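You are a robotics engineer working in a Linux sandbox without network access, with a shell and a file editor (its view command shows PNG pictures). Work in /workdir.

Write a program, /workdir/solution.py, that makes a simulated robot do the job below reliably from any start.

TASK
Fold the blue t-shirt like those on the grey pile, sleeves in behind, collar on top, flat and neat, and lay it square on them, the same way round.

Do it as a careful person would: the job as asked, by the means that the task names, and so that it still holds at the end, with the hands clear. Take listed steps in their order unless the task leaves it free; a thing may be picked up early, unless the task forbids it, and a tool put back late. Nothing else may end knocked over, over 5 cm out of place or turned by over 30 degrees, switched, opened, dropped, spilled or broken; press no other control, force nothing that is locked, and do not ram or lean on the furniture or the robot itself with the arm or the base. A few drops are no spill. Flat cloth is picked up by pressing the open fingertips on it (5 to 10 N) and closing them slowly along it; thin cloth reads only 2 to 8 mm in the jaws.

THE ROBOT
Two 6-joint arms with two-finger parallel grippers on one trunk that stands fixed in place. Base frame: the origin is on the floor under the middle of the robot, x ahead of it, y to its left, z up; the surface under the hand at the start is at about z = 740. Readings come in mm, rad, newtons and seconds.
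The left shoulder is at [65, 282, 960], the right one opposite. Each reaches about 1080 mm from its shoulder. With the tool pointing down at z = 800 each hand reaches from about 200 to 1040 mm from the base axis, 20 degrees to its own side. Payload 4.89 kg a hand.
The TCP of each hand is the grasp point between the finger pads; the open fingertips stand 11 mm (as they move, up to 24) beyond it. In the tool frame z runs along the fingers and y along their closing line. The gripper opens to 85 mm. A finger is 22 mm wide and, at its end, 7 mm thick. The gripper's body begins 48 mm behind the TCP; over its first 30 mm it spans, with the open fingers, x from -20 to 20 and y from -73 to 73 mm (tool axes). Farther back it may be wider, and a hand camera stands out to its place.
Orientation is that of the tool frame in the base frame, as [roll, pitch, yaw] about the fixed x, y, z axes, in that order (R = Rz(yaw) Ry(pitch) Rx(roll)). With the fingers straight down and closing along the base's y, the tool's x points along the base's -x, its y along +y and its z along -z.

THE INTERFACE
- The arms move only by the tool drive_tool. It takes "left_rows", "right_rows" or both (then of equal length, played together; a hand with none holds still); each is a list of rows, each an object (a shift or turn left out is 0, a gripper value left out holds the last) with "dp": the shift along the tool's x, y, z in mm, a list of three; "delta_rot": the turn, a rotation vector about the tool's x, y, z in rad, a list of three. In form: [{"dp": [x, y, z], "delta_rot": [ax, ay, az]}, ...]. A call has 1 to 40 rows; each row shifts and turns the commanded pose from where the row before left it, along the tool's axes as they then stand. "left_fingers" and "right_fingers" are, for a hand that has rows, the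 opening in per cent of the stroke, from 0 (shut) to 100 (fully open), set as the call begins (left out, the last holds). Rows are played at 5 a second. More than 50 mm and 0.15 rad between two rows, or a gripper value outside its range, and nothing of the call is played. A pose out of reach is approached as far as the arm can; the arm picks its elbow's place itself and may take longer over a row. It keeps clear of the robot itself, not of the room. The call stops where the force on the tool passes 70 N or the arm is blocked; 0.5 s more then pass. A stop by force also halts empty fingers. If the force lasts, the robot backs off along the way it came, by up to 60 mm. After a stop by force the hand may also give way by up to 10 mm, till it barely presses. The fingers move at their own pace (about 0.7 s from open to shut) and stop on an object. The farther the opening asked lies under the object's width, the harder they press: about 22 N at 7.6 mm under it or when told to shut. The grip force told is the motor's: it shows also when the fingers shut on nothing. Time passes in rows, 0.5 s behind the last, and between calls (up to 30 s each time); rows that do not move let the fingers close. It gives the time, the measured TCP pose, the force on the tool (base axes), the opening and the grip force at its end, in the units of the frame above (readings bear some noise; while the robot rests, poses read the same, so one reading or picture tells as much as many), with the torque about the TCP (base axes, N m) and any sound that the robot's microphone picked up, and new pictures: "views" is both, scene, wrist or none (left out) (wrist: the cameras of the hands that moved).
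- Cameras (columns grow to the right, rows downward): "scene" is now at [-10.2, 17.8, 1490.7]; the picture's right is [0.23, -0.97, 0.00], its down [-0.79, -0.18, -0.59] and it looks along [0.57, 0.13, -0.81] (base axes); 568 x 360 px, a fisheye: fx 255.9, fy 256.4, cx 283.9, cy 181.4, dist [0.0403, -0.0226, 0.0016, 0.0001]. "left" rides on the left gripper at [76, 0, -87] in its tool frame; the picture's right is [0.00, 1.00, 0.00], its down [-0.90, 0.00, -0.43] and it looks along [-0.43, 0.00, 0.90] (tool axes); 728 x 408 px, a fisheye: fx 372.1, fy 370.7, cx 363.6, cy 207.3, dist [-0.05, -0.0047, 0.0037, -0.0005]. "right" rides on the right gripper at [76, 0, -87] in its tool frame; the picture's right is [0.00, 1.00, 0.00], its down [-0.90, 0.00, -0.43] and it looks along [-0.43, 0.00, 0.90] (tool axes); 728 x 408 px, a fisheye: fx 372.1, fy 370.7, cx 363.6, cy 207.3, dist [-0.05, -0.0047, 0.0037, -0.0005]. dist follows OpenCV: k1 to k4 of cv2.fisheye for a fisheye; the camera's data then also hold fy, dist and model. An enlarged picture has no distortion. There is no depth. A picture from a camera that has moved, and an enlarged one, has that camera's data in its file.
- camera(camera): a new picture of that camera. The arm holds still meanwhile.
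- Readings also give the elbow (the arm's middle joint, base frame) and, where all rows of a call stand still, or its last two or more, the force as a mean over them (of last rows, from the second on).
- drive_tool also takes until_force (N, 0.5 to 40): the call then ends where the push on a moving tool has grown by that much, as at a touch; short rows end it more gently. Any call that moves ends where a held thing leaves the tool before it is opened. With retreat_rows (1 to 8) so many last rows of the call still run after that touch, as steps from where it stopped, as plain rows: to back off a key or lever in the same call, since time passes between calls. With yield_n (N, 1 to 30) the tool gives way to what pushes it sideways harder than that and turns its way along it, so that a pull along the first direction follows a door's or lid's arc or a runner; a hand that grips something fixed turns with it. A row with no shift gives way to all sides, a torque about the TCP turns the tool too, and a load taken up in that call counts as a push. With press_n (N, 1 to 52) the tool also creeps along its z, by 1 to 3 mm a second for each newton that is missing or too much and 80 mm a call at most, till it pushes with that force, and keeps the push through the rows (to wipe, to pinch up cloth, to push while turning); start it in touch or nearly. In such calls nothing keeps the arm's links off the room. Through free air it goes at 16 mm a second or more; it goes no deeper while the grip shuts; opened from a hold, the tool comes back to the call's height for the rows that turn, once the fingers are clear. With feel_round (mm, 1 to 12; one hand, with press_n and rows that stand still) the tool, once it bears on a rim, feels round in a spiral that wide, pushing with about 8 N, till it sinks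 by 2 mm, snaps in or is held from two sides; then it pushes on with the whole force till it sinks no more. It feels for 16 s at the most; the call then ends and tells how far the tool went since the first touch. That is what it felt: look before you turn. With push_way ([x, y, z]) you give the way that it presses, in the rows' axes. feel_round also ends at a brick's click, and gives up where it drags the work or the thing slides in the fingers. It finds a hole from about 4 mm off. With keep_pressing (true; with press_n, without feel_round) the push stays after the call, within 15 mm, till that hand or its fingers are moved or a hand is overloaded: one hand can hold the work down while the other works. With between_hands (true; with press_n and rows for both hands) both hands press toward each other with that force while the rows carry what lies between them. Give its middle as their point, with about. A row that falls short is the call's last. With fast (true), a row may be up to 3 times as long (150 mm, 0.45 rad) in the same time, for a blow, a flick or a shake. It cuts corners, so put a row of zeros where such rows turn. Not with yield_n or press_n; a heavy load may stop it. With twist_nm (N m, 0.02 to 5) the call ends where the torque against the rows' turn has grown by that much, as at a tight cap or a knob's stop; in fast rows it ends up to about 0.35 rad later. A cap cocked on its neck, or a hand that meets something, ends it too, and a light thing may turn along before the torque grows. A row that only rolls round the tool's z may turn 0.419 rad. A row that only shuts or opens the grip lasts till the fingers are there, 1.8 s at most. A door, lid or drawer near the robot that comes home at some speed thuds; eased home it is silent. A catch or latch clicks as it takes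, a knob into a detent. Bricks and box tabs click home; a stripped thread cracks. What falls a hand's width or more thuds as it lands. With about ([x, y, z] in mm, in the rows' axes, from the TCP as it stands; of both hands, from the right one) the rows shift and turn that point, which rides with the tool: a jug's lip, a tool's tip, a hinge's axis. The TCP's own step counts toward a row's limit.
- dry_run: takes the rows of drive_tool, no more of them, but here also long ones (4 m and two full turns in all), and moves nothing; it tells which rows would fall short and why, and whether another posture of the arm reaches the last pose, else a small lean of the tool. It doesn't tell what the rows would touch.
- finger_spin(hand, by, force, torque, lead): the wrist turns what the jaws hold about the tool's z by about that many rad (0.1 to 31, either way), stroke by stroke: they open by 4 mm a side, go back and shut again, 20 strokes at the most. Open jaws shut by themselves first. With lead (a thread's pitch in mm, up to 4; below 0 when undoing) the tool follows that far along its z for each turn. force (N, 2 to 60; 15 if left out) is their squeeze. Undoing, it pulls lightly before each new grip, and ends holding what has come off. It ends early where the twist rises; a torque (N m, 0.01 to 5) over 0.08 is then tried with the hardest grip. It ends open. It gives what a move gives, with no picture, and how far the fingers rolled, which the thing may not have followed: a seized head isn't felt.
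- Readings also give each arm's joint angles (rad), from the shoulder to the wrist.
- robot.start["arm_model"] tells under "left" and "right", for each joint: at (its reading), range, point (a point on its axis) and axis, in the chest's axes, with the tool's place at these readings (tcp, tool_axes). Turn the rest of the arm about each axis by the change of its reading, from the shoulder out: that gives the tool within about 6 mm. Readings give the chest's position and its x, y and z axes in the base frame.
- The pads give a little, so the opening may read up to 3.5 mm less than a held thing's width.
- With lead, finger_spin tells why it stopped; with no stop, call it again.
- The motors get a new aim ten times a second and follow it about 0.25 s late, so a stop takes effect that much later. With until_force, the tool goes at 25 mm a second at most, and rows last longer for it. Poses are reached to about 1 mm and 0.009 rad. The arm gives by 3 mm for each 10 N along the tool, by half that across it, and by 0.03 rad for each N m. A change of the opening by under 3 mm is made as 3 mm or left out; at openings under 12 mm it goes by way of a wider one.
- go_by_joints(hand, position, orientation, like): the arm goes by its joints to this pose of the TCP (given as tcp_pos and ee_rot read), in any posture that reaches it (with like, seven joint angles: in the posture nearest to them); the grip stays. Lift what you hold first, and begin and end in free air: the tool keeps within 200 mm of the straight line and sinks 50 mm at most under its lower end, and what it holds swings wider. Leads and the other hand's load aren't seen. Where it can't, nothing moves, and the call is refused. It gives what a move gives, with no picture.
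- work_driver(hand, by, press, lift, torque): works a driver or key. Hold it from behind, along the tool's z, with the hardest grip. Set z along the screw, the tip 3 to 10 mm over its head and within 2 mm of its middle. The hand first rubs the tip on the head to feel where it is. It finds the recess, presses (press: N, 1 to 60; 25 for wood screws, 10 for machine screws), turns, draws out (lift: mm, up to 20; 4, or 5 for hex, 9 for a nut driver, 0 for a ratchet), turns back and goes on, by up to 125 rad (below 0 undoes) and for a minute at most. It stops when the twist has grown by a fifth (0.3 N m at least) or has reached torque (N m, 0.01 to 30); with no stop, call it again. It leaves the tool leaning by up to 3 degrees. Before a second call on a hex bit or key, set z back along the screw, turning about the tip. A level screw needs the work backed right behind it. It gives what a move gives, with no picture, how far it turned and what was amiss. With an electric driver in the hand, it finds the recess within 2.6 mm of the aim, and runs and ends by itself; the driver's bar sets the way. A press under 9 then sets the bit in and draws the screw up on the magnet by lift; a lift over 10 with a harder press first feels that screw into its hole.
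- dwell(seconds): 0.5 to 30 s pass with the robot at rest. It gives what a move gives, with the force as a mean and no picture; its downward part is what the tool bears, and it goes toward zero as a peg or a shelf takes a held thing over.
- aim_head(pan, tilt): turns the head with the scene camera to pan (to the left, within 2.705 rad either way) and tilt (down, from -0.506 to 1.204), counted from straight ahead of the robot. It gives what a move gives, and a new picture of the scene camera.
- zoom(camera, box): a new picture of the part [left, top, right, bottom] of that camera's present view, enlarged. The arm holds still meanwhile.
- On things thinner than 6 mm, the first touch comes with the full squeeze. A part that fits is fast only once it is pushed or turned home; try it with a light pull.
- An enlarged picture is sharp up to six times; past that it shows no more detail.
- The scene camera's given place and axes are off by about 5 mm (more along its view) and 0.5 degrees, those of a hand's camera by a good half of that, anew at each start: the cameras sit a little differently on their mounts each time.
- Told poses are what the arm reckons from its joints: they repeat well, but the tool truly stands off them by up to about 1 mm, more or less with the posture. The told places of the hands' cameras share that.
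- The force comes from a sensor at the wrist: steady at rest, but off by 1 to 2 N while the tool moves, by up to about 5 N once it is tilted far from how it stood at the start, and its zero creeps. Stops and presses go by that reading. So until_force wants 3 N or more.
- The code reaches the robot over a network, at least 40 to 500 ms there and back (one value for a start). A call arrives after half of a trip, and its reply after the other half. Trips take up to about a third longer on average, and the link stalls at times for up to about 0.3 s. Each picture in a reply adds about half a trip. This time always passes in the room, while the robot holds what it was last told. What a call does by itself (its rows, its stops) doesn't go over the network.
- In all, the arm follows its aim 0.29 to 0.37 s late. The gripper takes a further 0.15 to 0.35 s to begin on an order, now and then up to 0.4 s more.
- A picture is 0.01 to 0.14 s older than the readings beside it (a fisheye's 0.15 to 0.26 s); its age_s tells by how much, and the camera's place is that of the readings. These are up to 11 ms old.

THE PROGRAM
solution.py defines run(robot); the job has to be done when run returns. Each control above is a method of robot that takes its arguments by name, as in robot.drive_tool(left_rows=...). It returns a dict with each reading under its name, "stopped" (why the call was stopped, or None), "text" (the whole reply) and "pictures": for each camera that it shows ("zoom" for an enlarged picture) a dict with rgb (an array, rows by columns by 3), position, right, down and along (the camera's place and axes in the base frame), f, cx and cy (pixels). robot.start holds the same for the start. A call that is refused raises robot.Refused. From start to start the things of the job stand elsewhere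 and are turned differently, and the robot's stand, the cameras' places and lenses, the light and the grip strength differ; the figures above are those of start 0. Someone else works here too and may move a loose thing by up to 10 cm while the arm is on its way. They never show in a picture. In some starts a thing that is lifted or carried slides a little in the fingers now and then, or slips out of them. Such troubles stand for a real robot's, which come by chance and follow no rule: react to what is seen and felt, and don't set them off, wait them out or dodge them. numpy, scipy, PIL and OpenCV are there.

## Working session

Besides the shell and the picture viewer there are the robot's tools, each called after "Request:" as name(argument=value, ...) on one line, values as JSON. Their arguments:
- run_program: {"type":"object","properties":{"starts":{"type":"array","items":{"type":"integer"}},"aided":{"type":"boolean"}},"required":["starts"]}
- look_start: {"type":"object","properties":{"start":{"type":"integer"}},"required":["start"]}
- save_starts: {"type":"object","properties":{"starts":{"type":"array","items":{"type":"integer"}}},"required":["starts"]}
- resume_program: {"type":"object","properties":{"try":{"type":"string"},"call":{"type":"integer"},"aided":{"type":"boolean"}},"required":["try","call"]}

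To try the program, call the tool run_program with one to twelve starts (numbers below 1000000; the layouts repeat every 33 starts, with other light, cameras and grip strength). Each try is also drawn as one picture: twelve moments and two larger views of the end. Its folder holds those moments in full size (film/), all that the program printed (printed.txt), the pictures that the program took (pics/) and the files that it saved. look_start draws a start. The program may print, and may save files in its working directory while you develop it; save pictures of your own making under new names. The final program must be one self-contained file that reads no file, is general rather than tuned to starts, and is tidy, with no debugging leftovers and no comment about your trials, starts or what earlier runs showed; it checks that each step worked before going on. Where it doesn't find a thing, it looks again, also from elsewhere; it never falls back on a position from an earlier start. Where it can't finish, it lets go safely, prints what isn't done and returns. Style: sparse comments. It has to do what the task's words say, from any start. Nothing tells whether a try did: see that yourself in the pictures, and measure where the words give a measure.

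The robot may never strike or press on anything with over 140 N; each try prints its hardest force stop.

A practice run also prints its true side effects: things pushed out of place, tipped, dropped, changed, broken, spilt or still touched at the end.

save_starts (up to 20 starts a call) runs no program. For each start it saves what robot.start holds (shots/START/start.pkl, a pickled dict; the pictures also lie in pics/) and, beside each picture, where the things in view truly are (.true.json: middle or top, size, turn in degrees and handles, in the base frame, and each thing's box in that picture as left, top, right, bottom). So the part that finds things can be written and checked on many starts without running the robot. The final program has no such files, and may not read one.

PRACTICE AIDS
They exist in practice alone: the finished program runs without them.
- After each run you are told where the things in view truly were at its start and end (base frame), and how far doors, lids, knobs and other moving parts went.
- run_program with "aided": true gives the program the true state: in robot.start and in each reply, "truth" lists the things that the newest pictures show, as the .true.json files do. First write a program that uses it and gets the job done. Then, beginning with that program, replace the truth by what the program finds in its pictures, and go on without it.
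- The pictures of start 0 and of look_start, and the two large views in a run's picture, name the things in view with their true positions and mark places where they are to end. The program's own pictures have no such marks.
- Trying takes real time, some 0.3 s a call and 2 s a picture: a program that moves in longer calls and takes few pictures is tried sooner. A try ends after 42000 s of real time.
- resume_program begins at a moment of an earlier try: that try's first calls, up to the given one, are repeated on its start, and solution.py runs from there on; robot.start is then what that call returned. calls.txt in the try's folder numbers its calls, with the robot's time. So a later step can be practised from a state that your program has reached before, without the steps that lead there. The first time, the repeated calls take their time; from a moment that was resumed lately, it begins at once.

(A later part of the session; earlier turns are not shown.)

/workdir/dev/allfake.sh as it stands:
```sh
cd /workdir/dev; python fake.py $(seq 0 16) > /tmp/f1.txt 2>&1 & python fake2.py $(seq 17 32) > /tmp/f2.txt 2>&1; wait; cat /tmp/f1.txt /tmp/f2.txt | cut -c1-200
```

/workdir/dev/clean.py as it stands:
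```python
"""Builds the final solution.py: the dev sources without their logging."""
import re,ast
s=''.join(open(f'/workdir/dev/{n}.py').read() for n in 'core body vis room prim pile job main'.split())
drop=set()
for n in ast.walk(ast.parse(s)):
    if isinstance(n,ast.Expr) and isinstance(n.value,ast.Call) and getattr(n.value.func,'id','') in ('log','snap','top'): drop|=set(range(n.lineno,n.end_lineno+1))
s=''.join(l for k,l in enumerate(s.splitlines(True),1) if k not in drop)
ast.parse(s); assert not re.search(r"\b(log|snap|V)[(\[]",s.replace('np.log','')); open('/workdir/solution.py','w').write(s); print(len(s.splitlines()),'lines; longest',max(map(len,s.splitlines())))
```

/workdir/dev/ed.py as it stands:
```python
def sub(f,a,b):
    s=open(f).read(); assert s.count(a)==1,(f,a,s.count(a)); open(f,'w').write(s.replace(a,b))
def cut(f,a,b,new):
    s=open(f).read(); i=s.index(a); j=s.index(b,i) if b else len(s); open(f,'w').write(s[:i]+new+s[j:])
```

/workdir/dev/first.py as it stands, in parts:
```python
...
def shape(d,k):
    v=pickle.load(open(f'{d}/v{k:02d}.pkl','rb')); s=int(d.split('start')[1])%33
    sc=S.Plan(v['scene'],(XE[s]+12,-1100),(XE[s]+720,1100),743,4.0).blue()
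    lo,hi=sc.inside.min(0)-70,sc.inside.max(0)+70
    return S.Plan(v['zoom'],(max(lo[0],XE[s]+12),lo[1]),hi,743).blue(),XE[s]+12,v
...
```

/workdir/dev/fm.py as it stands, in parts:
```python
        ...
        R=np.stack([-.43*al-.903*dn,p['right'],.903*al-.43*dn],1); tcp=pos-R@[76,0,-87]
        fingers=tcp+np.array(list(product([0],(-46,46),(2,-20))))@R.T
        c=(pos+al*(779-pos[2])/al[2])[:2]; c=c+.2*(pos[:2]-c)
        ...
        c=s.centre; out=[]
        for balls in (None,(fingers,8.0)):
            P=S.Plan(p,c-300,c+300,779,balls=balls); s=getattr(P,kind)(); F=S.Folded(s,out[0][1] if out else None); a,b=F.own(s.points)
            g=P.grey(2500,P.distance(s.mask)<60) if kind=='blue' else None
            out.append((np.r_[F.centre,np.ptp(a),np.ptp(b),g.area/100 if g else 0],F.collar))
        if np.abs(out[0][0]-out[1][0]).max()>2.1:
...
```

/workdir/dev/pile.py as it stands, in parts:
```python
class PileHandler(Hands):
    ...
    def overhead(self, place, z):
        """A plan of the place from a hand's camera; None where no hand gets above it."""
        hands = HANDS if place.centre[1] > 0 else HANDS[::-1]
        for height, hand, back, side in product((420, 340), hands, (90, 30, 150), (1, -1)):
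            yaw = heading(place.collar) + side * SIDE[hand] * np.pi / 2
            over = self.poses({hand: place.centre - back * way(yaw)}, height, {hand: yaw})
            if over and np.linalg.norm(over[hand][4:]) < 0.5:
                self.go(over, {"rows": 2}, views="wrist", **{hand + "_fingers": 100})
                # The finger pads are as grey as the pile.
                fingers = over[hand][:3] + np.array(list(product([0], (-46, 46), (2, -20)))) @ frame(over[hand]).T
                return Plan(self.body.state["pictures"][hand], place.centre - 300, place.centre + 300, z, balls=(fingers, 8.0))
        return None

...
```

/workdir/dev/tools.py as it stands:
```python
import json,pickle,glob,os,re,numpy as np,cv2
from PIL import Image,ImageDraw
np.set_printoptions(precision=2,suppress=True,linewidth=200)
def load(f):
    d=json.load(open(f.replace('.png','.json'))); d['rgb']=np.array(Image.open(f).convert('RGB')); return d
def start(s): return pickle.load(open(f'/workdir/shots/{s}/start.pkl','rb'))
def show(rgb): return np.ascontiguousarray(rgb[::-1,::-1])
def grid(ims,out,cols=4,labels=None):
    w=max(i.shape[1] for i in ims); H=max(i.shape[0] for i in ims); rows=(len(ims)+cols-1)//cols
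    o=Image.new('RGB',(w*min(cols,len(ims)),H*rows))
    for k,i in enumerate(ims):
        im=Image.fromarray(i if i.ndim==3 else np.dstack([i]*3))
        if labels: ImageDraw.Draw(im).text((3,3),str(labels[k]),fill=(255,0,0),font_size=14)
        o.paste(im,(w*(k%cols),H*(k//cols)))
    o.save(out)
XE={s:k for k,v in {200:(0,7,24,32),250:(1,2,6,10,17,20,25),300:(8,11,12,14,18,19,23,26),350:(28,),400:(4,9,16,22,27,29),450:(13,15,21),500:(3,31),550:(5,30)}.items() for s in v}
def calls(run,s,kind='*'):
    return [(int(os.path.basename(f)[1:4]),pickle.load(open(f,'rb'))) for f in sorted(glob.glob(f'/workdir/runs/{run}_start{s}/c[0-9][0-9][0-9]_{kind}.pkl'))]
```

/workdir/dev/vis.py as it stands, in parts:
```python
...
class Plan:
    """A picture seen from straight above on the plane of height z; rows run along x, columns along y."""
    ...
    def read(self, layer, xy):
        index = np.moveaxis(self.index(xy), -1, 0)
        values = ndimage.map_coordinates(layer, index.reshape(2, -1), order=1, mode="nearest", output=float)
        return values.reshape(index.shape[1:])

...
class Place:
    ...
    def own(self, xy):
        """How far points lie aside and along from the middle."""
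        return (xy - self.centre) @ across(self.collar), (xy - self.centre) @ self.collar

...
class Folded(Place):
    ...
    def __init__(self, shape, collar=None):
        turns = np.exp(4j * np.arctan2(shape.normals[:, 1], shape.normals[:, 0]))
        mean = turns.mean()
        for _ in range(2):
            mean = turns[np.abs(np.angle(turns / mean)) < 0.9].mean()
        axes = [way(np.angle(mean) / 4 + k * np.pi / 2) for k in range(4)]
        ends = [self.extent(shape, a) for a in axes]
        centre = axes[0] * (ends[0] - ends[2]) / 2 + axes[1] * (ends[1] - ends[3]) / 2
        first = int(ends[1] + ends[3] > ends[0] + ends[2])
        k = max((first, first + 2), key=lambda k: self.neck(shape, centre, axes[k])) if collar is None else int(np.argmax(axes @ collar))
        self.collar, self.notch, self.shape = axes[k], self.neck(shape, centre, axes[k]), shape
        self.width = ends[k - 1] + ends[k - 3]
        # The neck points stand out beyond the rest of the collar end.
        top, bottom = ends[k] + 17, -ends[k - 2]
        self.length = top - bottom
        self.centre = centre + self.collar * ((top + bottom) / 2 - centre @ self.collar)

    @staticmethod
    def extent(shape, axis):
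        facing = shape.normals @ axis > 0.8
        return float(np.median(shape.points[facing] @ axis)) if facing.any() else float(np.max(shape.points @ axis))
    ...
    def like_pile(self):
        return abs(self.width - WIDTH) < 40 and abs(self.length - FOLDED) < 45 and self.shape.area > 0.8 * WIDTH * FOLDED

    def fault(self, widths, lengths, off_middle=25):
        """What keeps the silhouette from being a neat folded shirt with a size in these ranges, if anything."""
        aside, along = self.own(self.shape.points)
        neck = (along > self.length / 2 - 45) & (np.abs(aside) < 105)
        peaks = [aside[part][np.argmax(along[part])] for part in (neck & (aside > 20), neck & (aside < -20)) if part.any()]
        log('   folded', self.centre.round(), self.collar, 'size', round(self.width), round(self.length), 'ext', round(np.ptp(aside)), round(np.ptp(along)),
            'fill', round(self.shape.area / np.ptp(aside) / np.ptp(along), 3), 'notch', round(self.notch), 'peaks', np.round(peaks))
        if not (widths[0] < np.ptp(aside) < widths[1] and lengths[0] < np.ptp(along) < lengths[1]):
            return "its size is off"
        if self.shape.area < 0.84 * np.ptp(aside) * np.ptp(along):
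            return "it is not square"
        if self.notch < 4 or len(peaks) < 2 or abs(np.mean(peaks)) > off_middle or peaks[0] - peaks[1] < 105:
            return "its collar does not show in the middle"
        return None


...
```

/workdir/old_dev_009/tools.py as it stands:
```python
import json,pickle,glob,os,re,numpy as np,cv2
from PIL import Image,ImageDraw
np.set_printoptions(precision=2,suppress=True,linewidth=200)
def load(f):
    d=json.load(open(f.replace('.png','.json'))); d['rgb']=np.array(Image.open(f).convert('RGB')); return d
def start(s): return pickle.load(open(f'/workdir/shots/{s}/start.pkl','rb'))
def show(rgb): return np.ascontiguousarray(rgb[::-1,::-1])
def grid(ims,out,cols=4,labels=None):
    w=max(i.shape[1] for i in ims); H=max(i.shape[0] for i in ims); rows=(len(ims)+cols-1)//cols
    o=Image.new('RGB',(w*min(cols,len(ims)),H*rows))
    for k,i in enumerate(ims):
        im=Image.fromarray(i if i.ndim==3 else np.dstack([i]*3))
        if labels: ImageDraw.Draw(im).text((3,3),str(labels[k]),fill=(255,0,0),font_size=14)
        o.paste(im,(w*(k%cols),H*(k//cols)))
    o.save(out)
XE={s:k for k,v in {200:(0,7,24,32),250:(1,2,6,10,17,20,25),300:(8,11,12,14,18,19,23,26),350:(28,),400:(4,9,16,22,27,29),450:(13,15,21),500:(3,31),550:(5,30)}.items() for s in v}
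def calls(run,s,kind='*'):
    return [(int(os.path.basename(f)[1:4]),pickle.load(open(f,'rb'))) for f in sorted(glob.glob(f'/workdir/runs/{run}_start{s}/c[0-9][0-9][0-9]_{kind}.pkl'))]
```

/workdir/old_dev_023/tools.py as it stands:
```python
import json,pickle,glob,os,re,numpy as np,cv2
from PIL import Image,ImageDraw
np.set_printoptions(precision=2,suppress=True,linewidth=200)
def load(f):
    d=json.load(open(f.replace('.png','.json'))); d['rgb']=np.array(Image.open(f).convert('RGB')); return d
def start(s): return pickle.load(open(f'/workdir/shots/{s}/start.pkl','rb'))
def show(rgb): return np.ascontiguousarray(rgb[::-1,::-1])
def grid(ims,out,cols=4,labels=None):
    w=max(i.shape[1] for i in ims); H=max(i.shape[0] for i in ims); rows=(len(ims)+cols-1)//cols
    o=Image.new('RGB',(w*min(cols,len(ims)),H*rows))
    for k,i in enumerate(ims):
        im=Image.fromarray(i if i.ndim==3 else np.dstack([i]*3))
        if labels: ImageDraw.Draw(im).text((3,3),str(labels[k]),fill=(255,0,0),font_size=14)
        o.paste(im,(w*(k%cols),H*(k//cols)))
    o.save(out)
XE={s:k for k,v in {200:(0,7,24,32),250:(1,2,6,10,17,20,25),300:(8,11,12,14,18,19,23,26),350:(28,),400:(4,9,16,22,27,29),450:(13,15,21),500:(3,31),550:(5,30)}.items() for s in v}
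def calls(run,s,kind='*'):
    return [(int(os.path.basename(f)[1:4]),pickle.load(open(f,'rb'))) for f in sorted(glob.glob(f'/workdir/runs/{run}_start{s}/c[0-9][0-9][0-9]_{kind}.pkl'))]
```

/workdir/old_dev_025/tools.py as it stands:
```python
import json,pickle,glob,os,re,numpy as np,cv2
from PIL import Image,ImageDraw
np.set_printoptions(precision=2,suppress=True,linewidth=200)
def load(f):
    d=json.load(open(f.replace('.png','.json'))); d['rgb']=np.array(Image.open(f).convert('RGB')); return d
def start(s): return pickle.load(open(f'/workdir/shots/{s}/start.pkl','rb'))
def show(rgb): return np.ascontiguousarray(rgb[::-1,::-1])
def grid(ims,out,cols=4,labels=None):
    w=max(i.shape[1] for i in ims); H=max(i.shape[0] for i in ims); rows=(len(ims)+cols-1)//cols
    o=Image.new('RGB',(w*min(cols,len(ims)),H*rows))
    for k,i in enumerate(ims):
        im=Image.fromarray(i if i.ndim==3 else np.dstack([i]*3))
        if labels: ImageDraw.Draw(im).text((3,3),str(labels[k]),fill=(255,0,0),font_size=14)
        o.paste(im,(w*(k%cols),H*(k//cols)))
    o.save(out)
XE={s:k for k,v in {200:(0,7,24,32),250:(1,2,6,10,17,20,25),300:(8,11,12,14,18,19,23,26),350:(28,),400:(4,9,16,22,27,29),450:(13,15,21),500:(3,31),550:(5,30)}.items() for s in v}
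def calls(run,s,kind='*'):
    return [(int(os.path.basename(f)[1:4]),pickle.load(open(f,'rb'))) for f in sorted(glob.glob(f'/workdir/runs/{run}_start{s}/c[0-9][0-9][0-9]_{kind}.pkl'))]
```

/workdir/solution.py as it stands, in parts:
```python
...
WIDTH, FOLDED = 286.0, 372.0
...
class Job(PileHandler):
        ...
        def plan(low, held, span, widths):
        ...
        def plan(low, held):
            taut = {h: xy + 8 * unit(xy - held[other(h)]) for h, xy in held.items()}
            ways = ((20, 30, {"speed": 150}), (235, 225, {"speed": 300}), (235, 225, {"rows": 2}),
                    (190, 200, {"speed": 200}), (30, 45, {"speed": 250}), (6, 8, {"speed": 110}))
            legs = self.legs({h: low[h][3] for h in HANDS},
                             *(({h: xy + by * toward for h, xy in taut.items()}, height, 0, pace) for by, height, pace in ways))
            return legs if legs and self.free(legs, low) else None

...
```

View /workdir/pics/a.png

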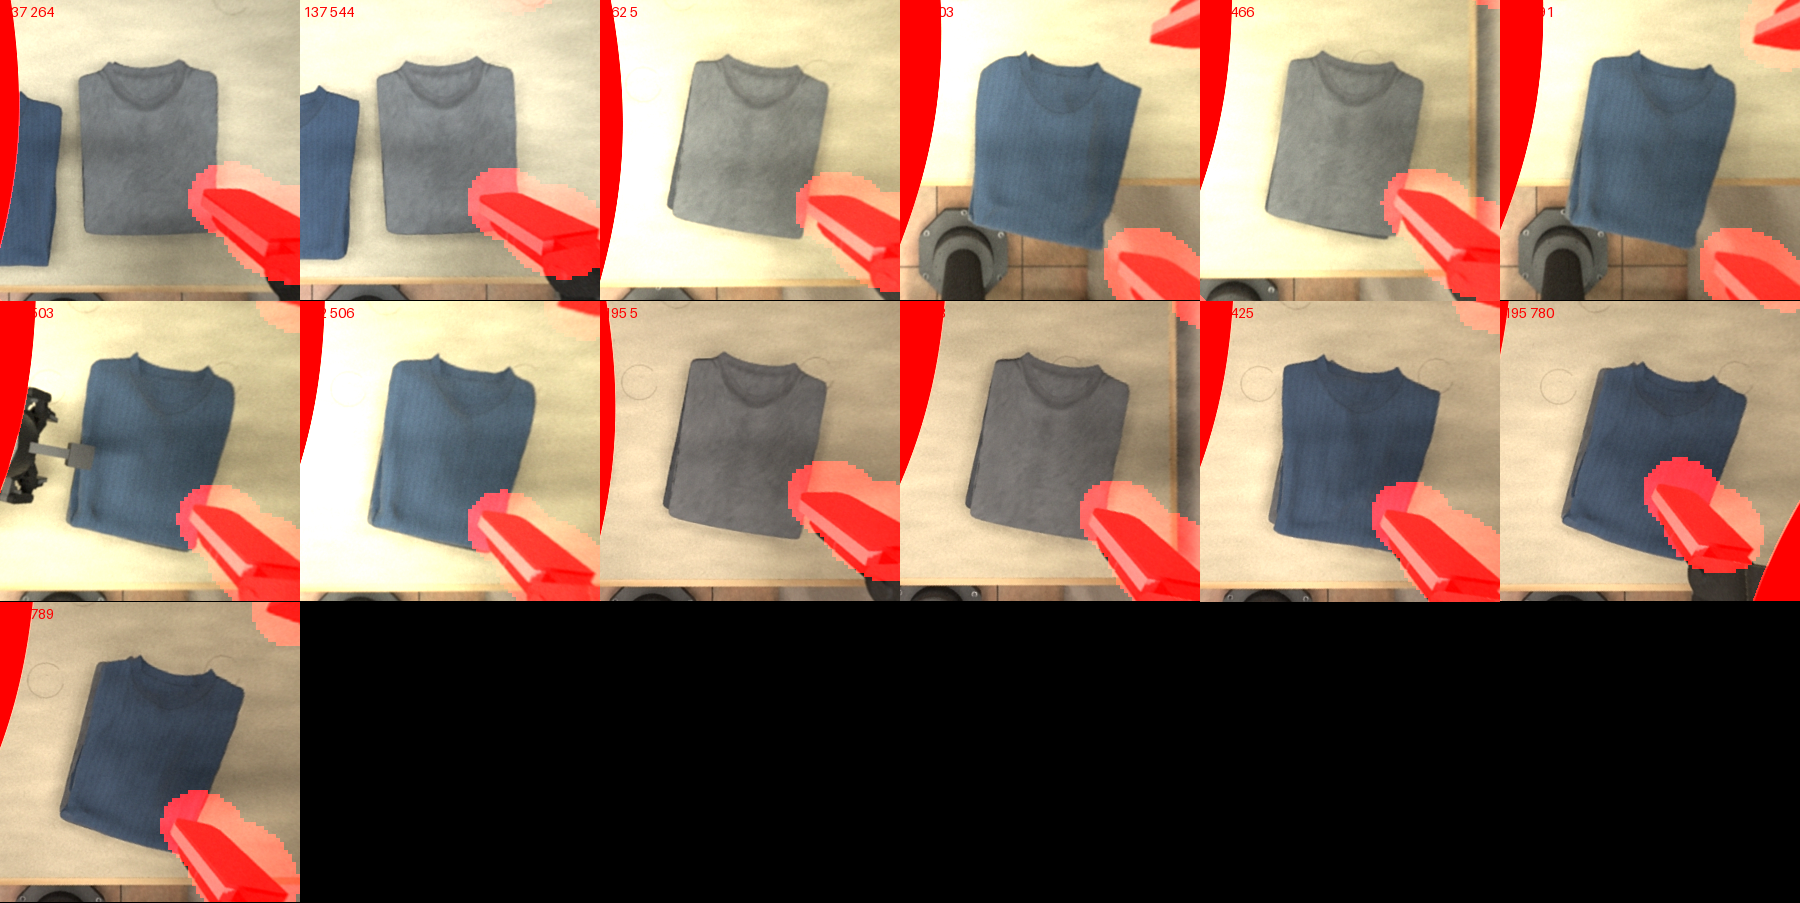

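```bash
cd /workdir/dev; python - <<'E'
from ed import *
sub('pile.py','product([0], (-46, 46), (2, -20))','product((-5, 5), (-46, 46), (5, -7, -19, -31))')
sub('pile.py','balls=(fingers, 8.0)','balls=(fingers, 3.0)')
sub('fm.py','product([0],(-46,46),(2,-20))','product((-5, 5), (-46, 46), (5, -7, -19, -31))')
sub('fm.py','fingers,8.0','fingers,3.0')
sub('fm.py','g.area/100 if g else 0]','g.area/100 if g else 0,100*s.area/S.WIDTH/S.FOLDED,10*F.like_pile(),100*s.area/np.ptp(a)/np.ptp(b)]')
sub('fm.py','P=S.Plan(p,c-300,c+300,779,balls=balls)',"P=S.Plan(p,c-300,c+300,789 if kind=='blue' else 772,balls=balls)")
E
cd ..; python dev/clean.py; python dev/fm.py
```

```text
1625 lines; longest 157
029 137 264 grey [ 853. -193.  300.  353.    0.   87.   10.   87.] [ 853. -194.  282.  353.    0.   82.   10.   87.]
029 137 544 grey [ 837. -194.  352.  404.    0.   86.   10.   65.] [ 839. -194.  279.  353.    0.   77.    0.   83.]
029 162 5 grey [ 850. -219.  341.  349.    0.   88.   10.   78.] [ 851. -219.  281.  348.    0.   85.   10.   92.]
029 162 278 grey [ 849. -336.  280.  351.    0.   85.   10.   92.] [ 849. -336.  280.  351.    0.   82.   10.   88.]
029 162 315 blue [ 847. -325.  311.  357.    0.   90.   10.   87.] [ 846. -327.  311.  357.    0.   88.   10.   84.]
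029 162 466 grey [ 838. -322.  433.  376.    0.   93.   10.   61.] [ 841. -322.  279.  354.    0.   83.   10.   90.]
029 162 503 blue [ 852. -206.  288.  358.   32.   85.   10.   88.] [ 851. -208.  288.  358.   26.   82.   10.   85.]
029 162 506 blue [ 850. -207.  287.  357.    0.   84.   10.   87.] [ 849. -208.  287.  357.    0.   81.   10.   84.]
029 163 288 grey [ 861. -256.  277.  350.    0.   83.   10.   91.] [ 860. -257.  277.  351.    0.   79.    0.   86.]
031 165 359 blue [ 466. -447.  308.  382.   34.   95.   10.   86.] [ 466. -447.  308.  382.   52.   95.   10.   86.]
031 168 150 grey [ 633. -114.  396.  499.    0.  109.   10.   59.] [ 633. -114.  396.  502.    0.  109.   10.   58.]
031 195 5 grey [ 844. -219.  466.  376.    0.   96.   10.   58.] [ 846. -219.  288.  356.    0.   86.   10.   89.]
031 195 13 grey [ 840. -330.  431.  436.    0.   96.   10.   54.] [ 843. -331.  285.  355.    0.   85.   10.   89.]
031 195 388 grey [ 843. -331.  285.  355.    0.   88.   10.   93.] [ 843. -331.  285.  355.    0.   84.   10.   88.]
031 195 425 blue [ 831. -187.  308.  357.   27.   86.   10.   83.] [ 830. -190.  308.  357.    0.   82.   10.   79.]
031 195 780 blue [ 828. -187.  285.  365.   47.   79.    0.   80.] [ 827. -188.  285.  365.    0.   73.    0.   74.]
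031 195 786 blue [ 826. -212.  286.  367.   28.   85.   10.   86.] [ 826. -213.  286.  367.   28.   80.   10.   82.]
031 195 789 blue [ 826. -211.  286.  367.   29.   85.   10.   86.] [ 826. -212.  286.  367.    0.   81.   10.   82.]
unchanged 227
```

View /workdir/pics/a.png

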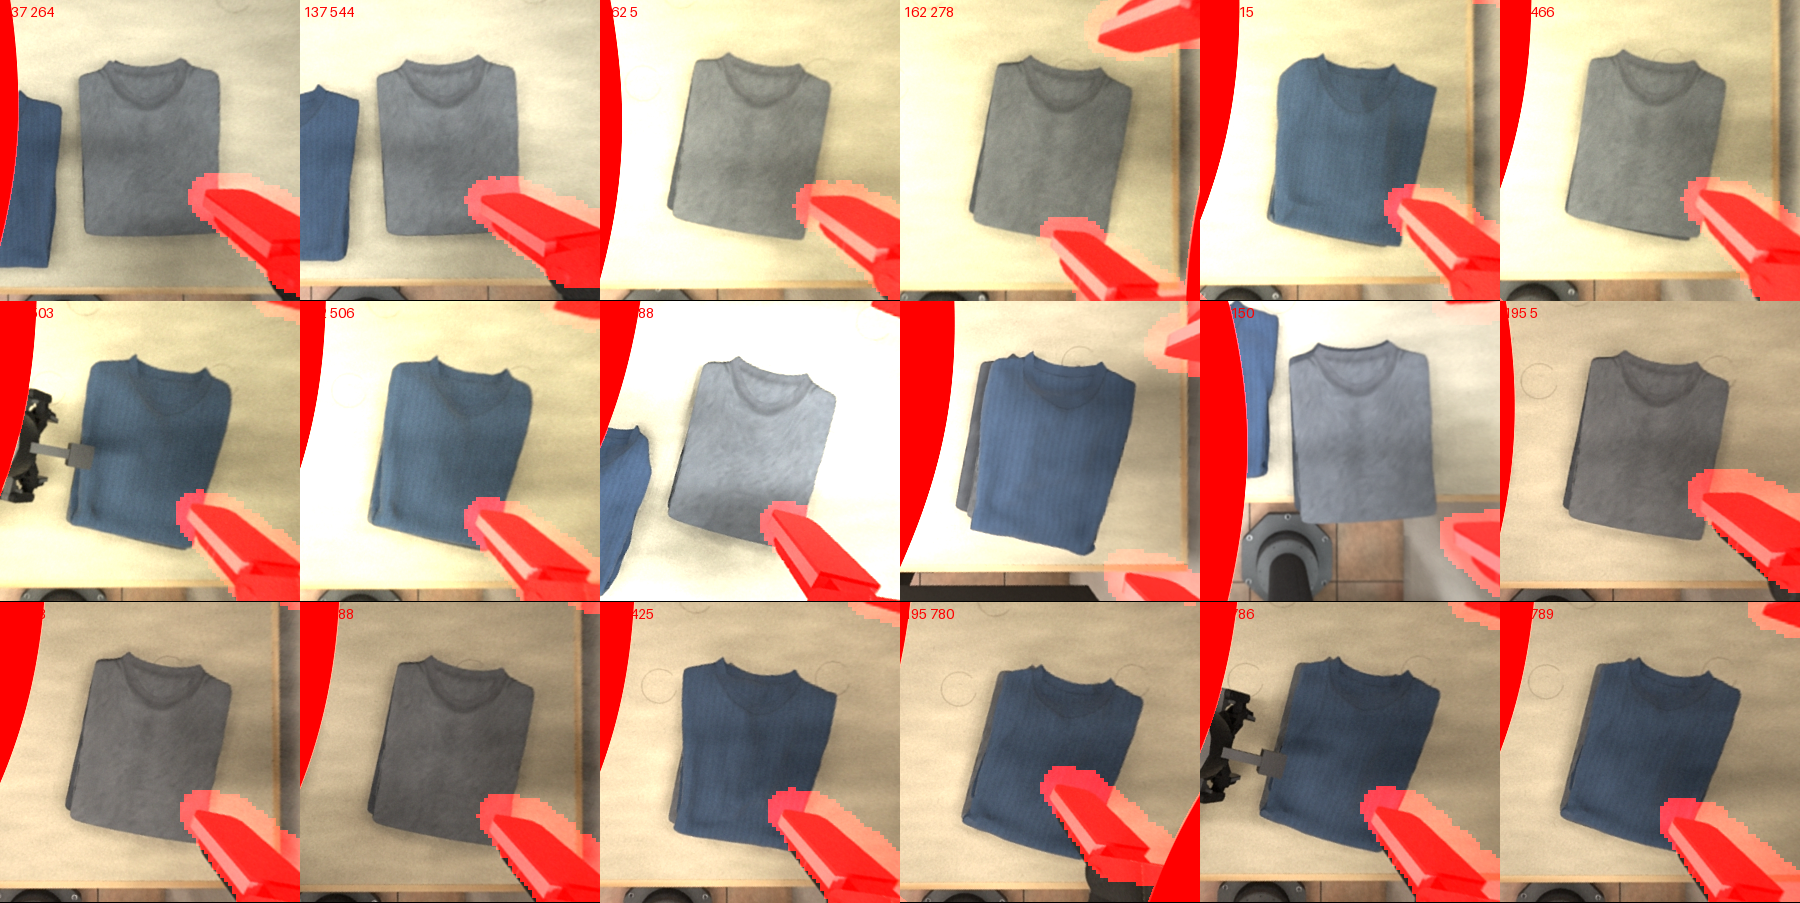

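```bash
cd /workdir/dev; python - <<'E'
from ed import *
sub('vis.py','''        self.centre = centre + self.collar * ((top + bottom) / 2 - centre @ self.collar)
''','''        self.centre = centre + self.collar * ((top + bottom) / 2 - centre @ self.collar)
        # What is hidden within the rectangle counts as cloth.
        aside, along = np.abs(self.own(shape.plan.xy[~(shape.plan.seen | shape.mask)]))
        self.area = shape.area + np.sum((aside < self.width / 2) & (along < self.length / 2)) * shape.plan.cell**2
''')
sub('vis.py','self.shape.area > 0.8 * WIDTH','self.area > 0.8 * WIDTH')
sub('vis.py','if self.shape.area < 0.84','if self.area < 0.84')
s=open('fm.py').read().replace('100*s.area','100*F.area'); open('fm.py','w').write(s)
E
cd ..; python dev/clean.py; python dev/fm.py; diff solution.py old_dev_031/solution_031.py; sh dev/allfake.sh | awk '{print $1,$3,($0~/\|OK/?"OK":$0)}' | tr '\n' ';'
```

```text
1628 lines; longest 157
029 137 264 grey [ 853. -193.  300.  353.    0.   87.   10.   87.] [ 853. -194.  282.  353.    0.   87.   10.   93.]
029 137 544 grey [ 837. -194.  352.  404.    0.   86.   10.   65.] [ 839. -194.  279.  353.    0.   87.   10.   93.]
029 162 5 grey [ 850. -219.  341.  349.    0.   88.   10.   78.] [ 851. -219.  281.  348.    0.   86.   10.   94.]
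029 162 466 grey [ 838. -322.  433.  376.    0.   93.   10.   61.] [ 841. -322.  279.  354.    0.   86.   10.   93.]
029 162 503 blue [ 852. -206.  288.  358.   32.   85.   10.   88.] [ 851. -208.  288.  358.   26.   88.   10.   91.]
029 162 506 blue [ 850. -207.  287.  357.    0.   84.   10.   87.] [ 849. -208.  287.  357.    0.   88.   10.   91.]
029 163 288 grey [ 861. -256.  277.  350.    0.   83.   10.   91.] [ 860. -257.  277.  351.    0.   86.   10.   94.]
031 165 359 blue [ 466. -447.  308.  382.   34.   95.   10.   86.] [ 466. -447.  308.  382.   52.   95.   10.   86.]
031 168 150 grey [ 633. -114.  396.  499.    0.  109.   10.   59.] [ 633. -114.  396.  502.    0.  109.   10.   58.]
031 195 5 grey [ 844. -219.  466.  376.    0.   96.   10.   58.] [ 846. -219.  288.  356.    0.   90.   10.   93.]
031 195 13 grey [ 840. -330.  431.  436.    0.   96.   10.   54.] [ 843. -331.  285.  355.    0.   89.   10.   94.]
031 195 425 blue [ 831. -187.  308.  357.   27.   86.   10.   83.] [ 830. -190.  308.  357.    0.   91.   10.   88.]
031 195 780 blue [ 828. -187.  285.  365.   47.   79.    0.   80.] [ 827. -188.  285.  365.    0.   88.   10.   90.]
031 195 786 blue [ 826. -212.  286.  367.   28.   85.   10.   86.] [ 826. -213.  286.  367.   28.   88.   10.   89.]
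031 195 789 blue [ 826. -211.  286.  367.   29.   85.   10.   86.] [ 826. -212.  286.  367.    0.   88.   10.   89.]
unchanged 230
472,474d471
<         # What is hidden within the rectangle counts as cloth.
<         aside, along = np.abs(self.own(shape.plan.xy[~(shape.plan.seen | shape.mask)]))
<         self.area = shape.area + np.sum((aside < self.width / 2) & (along < self.length / 2)) * shape.plan.cell**2
488c485
<         return abs(self.width - WIDTH) < 40 and abs(self.length - FOLDED) < 45 and self.area > 0.8 * WIDTH * FOLDED
---
>         return abs(self.width - WIDTH) < 40 and abs(self.length - FOLDED) < 45 and self.shape.area > 0.8 * WIDTH * FOLDED
497c494
<         if self.area < 0.84 * np.ptp(aside) * np.ptp(along):
---
>         if self.shape.area < 0.84 * np.ptp(aside) * np.ptp(along):
923,925c920
<                 # The finger pads are as grey as the pile.
<                 fingers = over[hand][:3] + np.array(list(product((-5, 5), (-46, 46), (5, -7, -19, -31)))) @ frame(over[hand]).T
<                 return Plan(self.body.state["pictures"][hand], place.centre - 300, place.centre + 300, z, balls=(fingers, 3.0))
---
>                 return Plan(self.body.state["pictures"][hand], place.centre - 300, place.centre + 300, z)
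0 llfffsp.Pp. OK;1 llfffsp.Pp. OK;2 .llfffsp.Pp. OK;3 .llfffsp.Pp. OK;4 .llfffsp.Pp. OK;5 .llfffsp.Pp. OK;6 .llfffsp.Pp. OK;7 .llfffsp.Pp. OK;8 .llfffsp.Pp. OK;9 .llfffsp.Pp. OK;10 .llfffsp.Pp. OK;11 .llfffsp.Pp. OK;12 .llfffsp.Pp. OK;13 .llfffsp.Pp. OK;14 .llfffsp.Pp. OK;15 .llfffsp.Pp. OK;16 .llfffsp.Pp. OK;17 .llfffsp.Pp. OK;18 .llfffsp.Pp. OK;19 .llfffsp.Pp. OK;20 .llfffsp.Pp. OK;21 llfffsp.Pp. OK;22 .llfffsp.Pp. OK;23 .llfffsp.Pp. OK;24 .llfffsp.Pp. OK;25 .llfffsp.Pp OK;26 .llfffsp.Pp. OK;27 .llfffsp.Pp. OK;28 llfffsp.Pp. OK;29 .llfffsp.Pp. OK;30 .llfffsp.Pp. OK;31 .llfffsp.Pp. OK;32 .llfffsp.Pp. OK;
```

```bash
cd /workdir; mkdir -p old_dev_032; cp dev/{core,body,vis,room,prim,pile,job,main}.py old_dev_032/; cp solution.py old_dev_032/solution_032.py; grep -n "log(\|snap(\|top(self\|open(" solution.py | grep -v "np.log\|lies_open"
```

```text
(no output)
```

Request:
run_program(starts=[204,205,209,210,213,215,218,224,227,230])

```text
start 204: the program ran to its end; ended at 524 s after 215 calls; force stops 0; side effects: none; picture: runs/032_start204/film.png
truly, at the start (base frame, mm): blue work t-shirt middle [529.0, 138.0, 779.0], its own corners (two of the hem, then the upper outer ends) [[434.0, 231.0, 742.0], [495.0, 175.0, 742.0], [487.0, 82.0, 741.0], [509.0, 282.0, 741.0]], the middle of its top edge [633.0, 77.0, 742.0], 14% lying open; folded work t-shirt middle [510.0, -376.0, 769.0], turned -85.0 degrees; folded work t-shirt middle [525.0, -366.0, 749.0], turned -88.0 degrees
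truly, at the end (base frame, mm): blue work t-shirt middle [490.0, -360.0, 792.0], its own corners (two of the hem, then the upper outer ends) [[625.0, -287.0, 786.0], [633.0, -409.0, 785.0], [601.0, -418.0, 801.0], [576.0, -348.0, 801.0]], the middle of its top edge [666.0, -345.0, 781.0], 28% lying open
Folding anew: its collar does not show in the middle
On the pile: 299 x 362 mm, edges within 10 mm of the pile's
The blue shirt lies folded on the pile

start 205: the program ran to its end; ended at 948 s after 365 calls; force stops 0; side effects: none; picture: runs/032_start205/film.png
truly, at the start (base frame, mm): blue work t-shirt middle [397.0, 10.0, 779.0], its own corners (two of the hem, then the upper outer ends) [[268.0, 38.0, 742.0], [349.0, 23.0, 742.0], [393.0, -59.0, 741.0], [303.0, 121.0, 741.0]], the middle of its top edge [519.0, 15.0, 742.0], 14% lying open; folded work t-shirt middle [526.0, -414.0, 769.0], turned -87.0 degrees; folded work t-shirt middle [541.0, -406.0, 749.0], turned -89.0 degrees
truly, at the end (base frame, mm): blue work t-shirt middle [504.0, -393.0, 792.0], its own corners (two of the hem, then the upper outer ends) [[632.0, -314.0, 788.0], [603.0, -421.0, 798.0], [618.0, -344.0, 784.0], [569.0, -388.0, 802.0]], the middle of its top edge [680.0, -347.0, 781.0], 28% lying open
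On the pile: 312 x 376 mm, edges within 19 mm of the pile's
Folding anew: its size is off
Folding anew: its size is off
On the pile: 291 x 376 mm, edges within 11 mm of the pile's
The blue shirt lies folded on the pile

start 209: the program ran to its end; ended at 1015 s after 334 calls; force stops 0; side effects: none; picture: runs/032_start209/film.png
truly, at the start (base frame, mm): blue work t-shirt middle [561.0, 48.0, 779.0], its own corners (two of the hem, then the upper outer ends) [[439.0, 99.0, 742.0], [516.0, 70.0, 742.0], [545.0, -19.0, 741.0], [488.0, 174.0, 741.0]], the middle of its top edge [682.0, 32.0, 742.0], 14% lying open; folded work t-shirt middle [608.0, -333.0, 769.0], turned -100.0 degrees; folded work t-shirt middle [624.0, -332.0, 749.0], turned -102.0 degrees
truly, at the end (base frame, mm): blue work t-shirt middle [588.0, -315.0, 792.0], its own corners (two of the hem, then the upper outer ends) [[689.0, -299.0, 782.0], [720.0, -411.0, 784.0], [703.0, -307.0, 791.0], [688.0, -256.0, 805.0]], the middle of its top edge [771.0, -344.0, 782.0], 29% lying open
Trying again: the shirt slipped from the fingers
Trying again: the shirt slipped from the fingers
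Folding anew: its collar does not show in the middle
On the pile: 299 x 380 mm, edges within 13 mm of the pile's
The blue shirt lies folded on the pile

start 210: the program ran to its end; ended at 2163 s after 749 calls; force stops 0; side effects: none; picture: runs/032_start210/film.png
truly, at the start (base frame, mm): blue work t-shirt middle [569.0, 58.0, 779.0], its own corners (two of the hem, then the upper outer ends) [[443.0, 98.0, 742.0], [522.0, 76.0, 742.0], [558.0, -11.0, 741.0], [486.0, 178.0, 741.0]], the middle of its top edge [690.0, 52.0, 742.0], 14% lying open; folded work t-shirt middle [556.0, -387.0, 769.0], turned -102.0 degrees; folded work t-shirt middle [571.0, -384.0, 749.0], turned -104.0 degrees
truly, at the end (base frame, mm): blue work t-shirt middle [541.0, -357.0, 790.0], its own corners (two of the hem, then the upper outer ends) [[693.0, -330.0, 783.0], [686.0, -457.0, 783.0], [661.0, -344.0, 787.0], [623.0, -348.0, 784.0]], the middle of its top edge [723.0, -366.0, 781.0], 29% lying open
Trying again: the shirt slipped from the fingers
Folding anew: its collar does not show in the middle
On the pile: 296 x 363 mm, edges within 11 mm of the pile's
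Folding anew: its collar does not show in the middle
On the pile: 314 x 375 mm, edges within 20 mm of the pile's
Not done with the blue shirt: its size is off

start 213: the program ran to its end; ended at 317 s after 126 calls; force stops 0; side effects: none; picture: runs/032_start213/film.png
truly, at the start (base frame, mm): blue work t-shirt middle [669.0, 95.0, 779.0], its own corners (two of the hem, then the upper outer ends) [[578.0, 191.0, 742.0], [637.0, 133.0, 742.0], [626.0, 40.0, 741.0], [654.0, 239.0, 741.0]], the middle of its top edge [772.0, 30.0, 742.0], 14% lying open; folded work t-shirt middle [698.0, -411.0, 769.0], turned -89.0 degrees; folded work t-shirt middle [715.0, -406.0, 749.0], turned -92.0 degrees
truly, at the end (base frame, mm): blue work t-shirt middle [698.0, -390.0, 791.0], its own corners (two of the hem, then the upper outer ends) [[856.0, -301.0, 786.0], [862.0, -476.0, 781.0], [798.0, -348.0, 791.0], [770.0, -366.0, 784.0]], the middle of its top edge [871.0, -371.0, 781.0], 28% lying open
On the pile: 295 x 355 mm, edges within 18 mm of the pile's
The blue shirt lies folded on the pile

start 215: the program ran to its end; ended at 340 s after 142 calls; force stops 0; side effects: none; picture: runs/032_start215/film.png
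truly, at the start (base frame, mm): blue work t-shirt middle [483.0, -50.0, 779.0], its own corners (two of the hem, then the upper outer ends) [[362.0, 3.0, 742.0], [438.0, -28.0, 742.0], [465.0, -118.0, 741.0], [413.0, 77.0, 741.0]], the middle of its top edge [603.0, -70.0, 742.0], 14% lying open; folded work t-shirt middle [573.0, -441.0, 769.0], turned -92.0 degrees; folded work t-shirt middle [590.0, -440.0, 749.0], turned -95.0 degrees
truly, at the end (base frame, mm): blue work t-shirt middle [565.0, -420.0, 791.0], its own corners (two of the hem, then the upper outer ends) [[716.0, -357.0, 787.0], [698.0, -485.0, 782.0], [671.0, -365.0, 792.0], [643.0, -378.0, 788.0]], the middle of its top edge [747.0, -427.0, 781.0], 28% lying open
On the pile: 282 x 365 mm, edges within 11 mm of the pile's
The blue shirt lies folded on the pile

start 218: the program ran to its end; ended at 275 s after 121 calls; force stops 0; side effects: none; picture: runs/032_start218/film.png
truly, at the start (base frame, mm): blue work t-shirt middle [526.0, -78.0, 779.0], its own corners (two of the hem, then the upper outer ends) [[424.0, 6.0, 742.0], [490.0, -44.0, 742.0], [491.0, -138.0, 741.0], [493.0, 64.0, 741.0]], the middle of its top edge [637.0, -129.0, 742.0], 14% lying open; folded work t-shirt middle [582.0, -454.0, 769.0], turned -82.0 degrees; folded work t-shirt middle [596.0, -439.0, 749.0], turned -84.0 degrees
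truly, at the end (base frame, mm): blue work t-shirt middle [569.0, -439.0, 791.0], its own corners (two of the hem, then the upper outer ends) [[698.0, -380.0, 788.0], [725.0, -490.0, 782.0], [631.0, -425.0, 801.0], [669.0, -472.0, 802.0]], the middle of its top edge [746.0, -388.0, 781.0], 29% lying open
On the pile: 300 x 360 mm, edges within 13 mm of the pile's
The blue shirt lies folded on the pile

start 224: the program ran to its end; ended at 486 s after 200 calls; force stops 0; side effects: none; picture: runs/032_start224/film.png
truly, at the start (base frame, mm): blue work t-shirt middle [595.0, -16.0, 779.0], its own corners (two of the hem, then the upper outer ends) [[470.0, 28.0, 742.0], [549.0, 3.0, 742.0], [582.0, -84.0, 741.0], [515.0, 106.0, 741.0]], the middle of its top edge [716.0, -26.0, 742.0], 14% lying open; folded work t-shirt middle [586.0, -319.0, 769.0], turned -102.0 degrees; folded work t-shirt middle [601.0, -316.0, 749.0], turned -104.0 degrees
truly, at the end (base frame, mm): blue work t-shirt middle [581.0, -302.0, 792.0], its own corners (two of the hem, then the upper outer ends) [[749.0, -244.0, 788.0], [704.0, -359.0, 797.0], [672.0, -307.0, 798.0], [677.0, -250.0, 808.0]], the middle of its top edge [751.0, -345.0, 781.0], 28% lying open
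On the pile: 300 x 354 mm, edges within 15 mm of the pile's
The blue shirt lies folded on the pile

start 227: the program ran to its end; ended at 710 s after 265 calls; force stops 0; side effects: none; picture: runs/032_start227/film.png
truly, at the start (base frame, mm): blue work t-shirt middle [671.0, 56.0, 779.0], its own corners (two of the hem, then the upper outer ends) [[542.0, 86.0, 742.0], [623.0, 70.0, 742.0], [665.0, -13.0, 741.0], [579.0, 168.0, 741.0]], the middle of its top edge [792.0, 59.0, 742.0], 14% lying open; folded work t-shirt middle [682.0, -376.0, 769.0], turned -107.0 degrees; folded work t-shirt middle [696.0, -368.0, 749.0], turned -110.0 degrees
truly, at the end (base frame, mm): blue work t-shirt middle [666.0, -349.0, 792.0], its own corners (two of the hem, then the upper outer ends) [[812.0, -349.0, 788.0], [806.0, -446.0, 783.0], [767.0, -327.0, 803.0], [738.0, -379.0, 795.0]], the middle of its top edge [841.0, -393.0, 781.0], 28% lying open
Folding anew: its collar does not show in the middle
On the pile: 299 x 360 mm, edges within 12 mm of the pile's
The blue shirt lies folded on the pile

start 230: the program ran to its end; ended at 379 s after 150 calls; force stops 0; side effects: none; picture: runs/032_start230/film.png
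truly, at the start (base frame, mm): blue work t-shirt middle [437.0, 68.0, 779.0], its own corners (two of the hem, then the upper outer ends) [[346.0, 164.0, 742.0], [405.0, 106.0, 742.0], [394.0, 13.0, 741.0], [422.0, 213.0, 741.0]], the middle of its top edge [540.0, 3.0, 742.0], 14% lying open; folded work t-shirt middle [534.0, -312.0, 769.0], turned -77.0 degrees; folded work t-shirt middle [547.0, -300.0, 749.0], turned -80.0 degrees; white washing tub middle [635.0, 640.0, 775.0], turned -4.0 degrees
truly, at the end (base frame, mm): blue work t-shirt middle [509.0, -298.0, 792.0], its own corners (two of the hem, then the upper outer ends) [[634.0, -229.0, 786.0], [631.0, -311.0, 782.0], [592.0, -274.0, 793.0], [606.0, -330.0, 801.0]], the middle of its top edge [688.0, -248.0, 782.0], 28% lying open
On the pile: 290 x 374 mm, edges within 10 mm of the pile's
The blue shirt lies folded on the pile
```

```bash
cd /workdir; cmp solution.py runs/032_start204/solution.py && echo "solution.py is the file that ran"; python dev/ends3.py 032 204 205 209 210 213 215 218 224 227 230
```

```text
solution.py is the file that ran
204 size 298 x 368 beyond median side: left 9 right 11 fold end 2 collar off 6 camera aside 162
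205 size 291 x 377 beyond median side: left 8 right 11 fold end 4 collar off 26 camera aside 155
209 size 300 x 377 beyond median side: left 8 right 12 fold end 6 collar off -0 camera aside 172
210 size 315 x 374 beyond median side: left 11 right 17 fold end 2 collar off 21 camera aside 155
213 size 296 x 357 beyond median side: left 6 right 9 fold end 1 collar off 16 camera aside 162
215 size 283 x 367 beyond median side: left 6 right 6 fold end 1 collar off 6 camera aside 164
218 size 301 x 360 beyond median side: left 15 right 10 fold end 1 collar off 11 camera aside 167
224 size 299 x 356 beyond median side: left 12 right 13 fold end 1 collar off -9 camera aside 165
227 size 294 x 362 beyond median side: left 6 right 11 fold end 2 collar off 5 camera aside 157
230 size 290 x 376 beyond median side: left 10 right 3 fold end 6 collar off 4 camera aside 165
```

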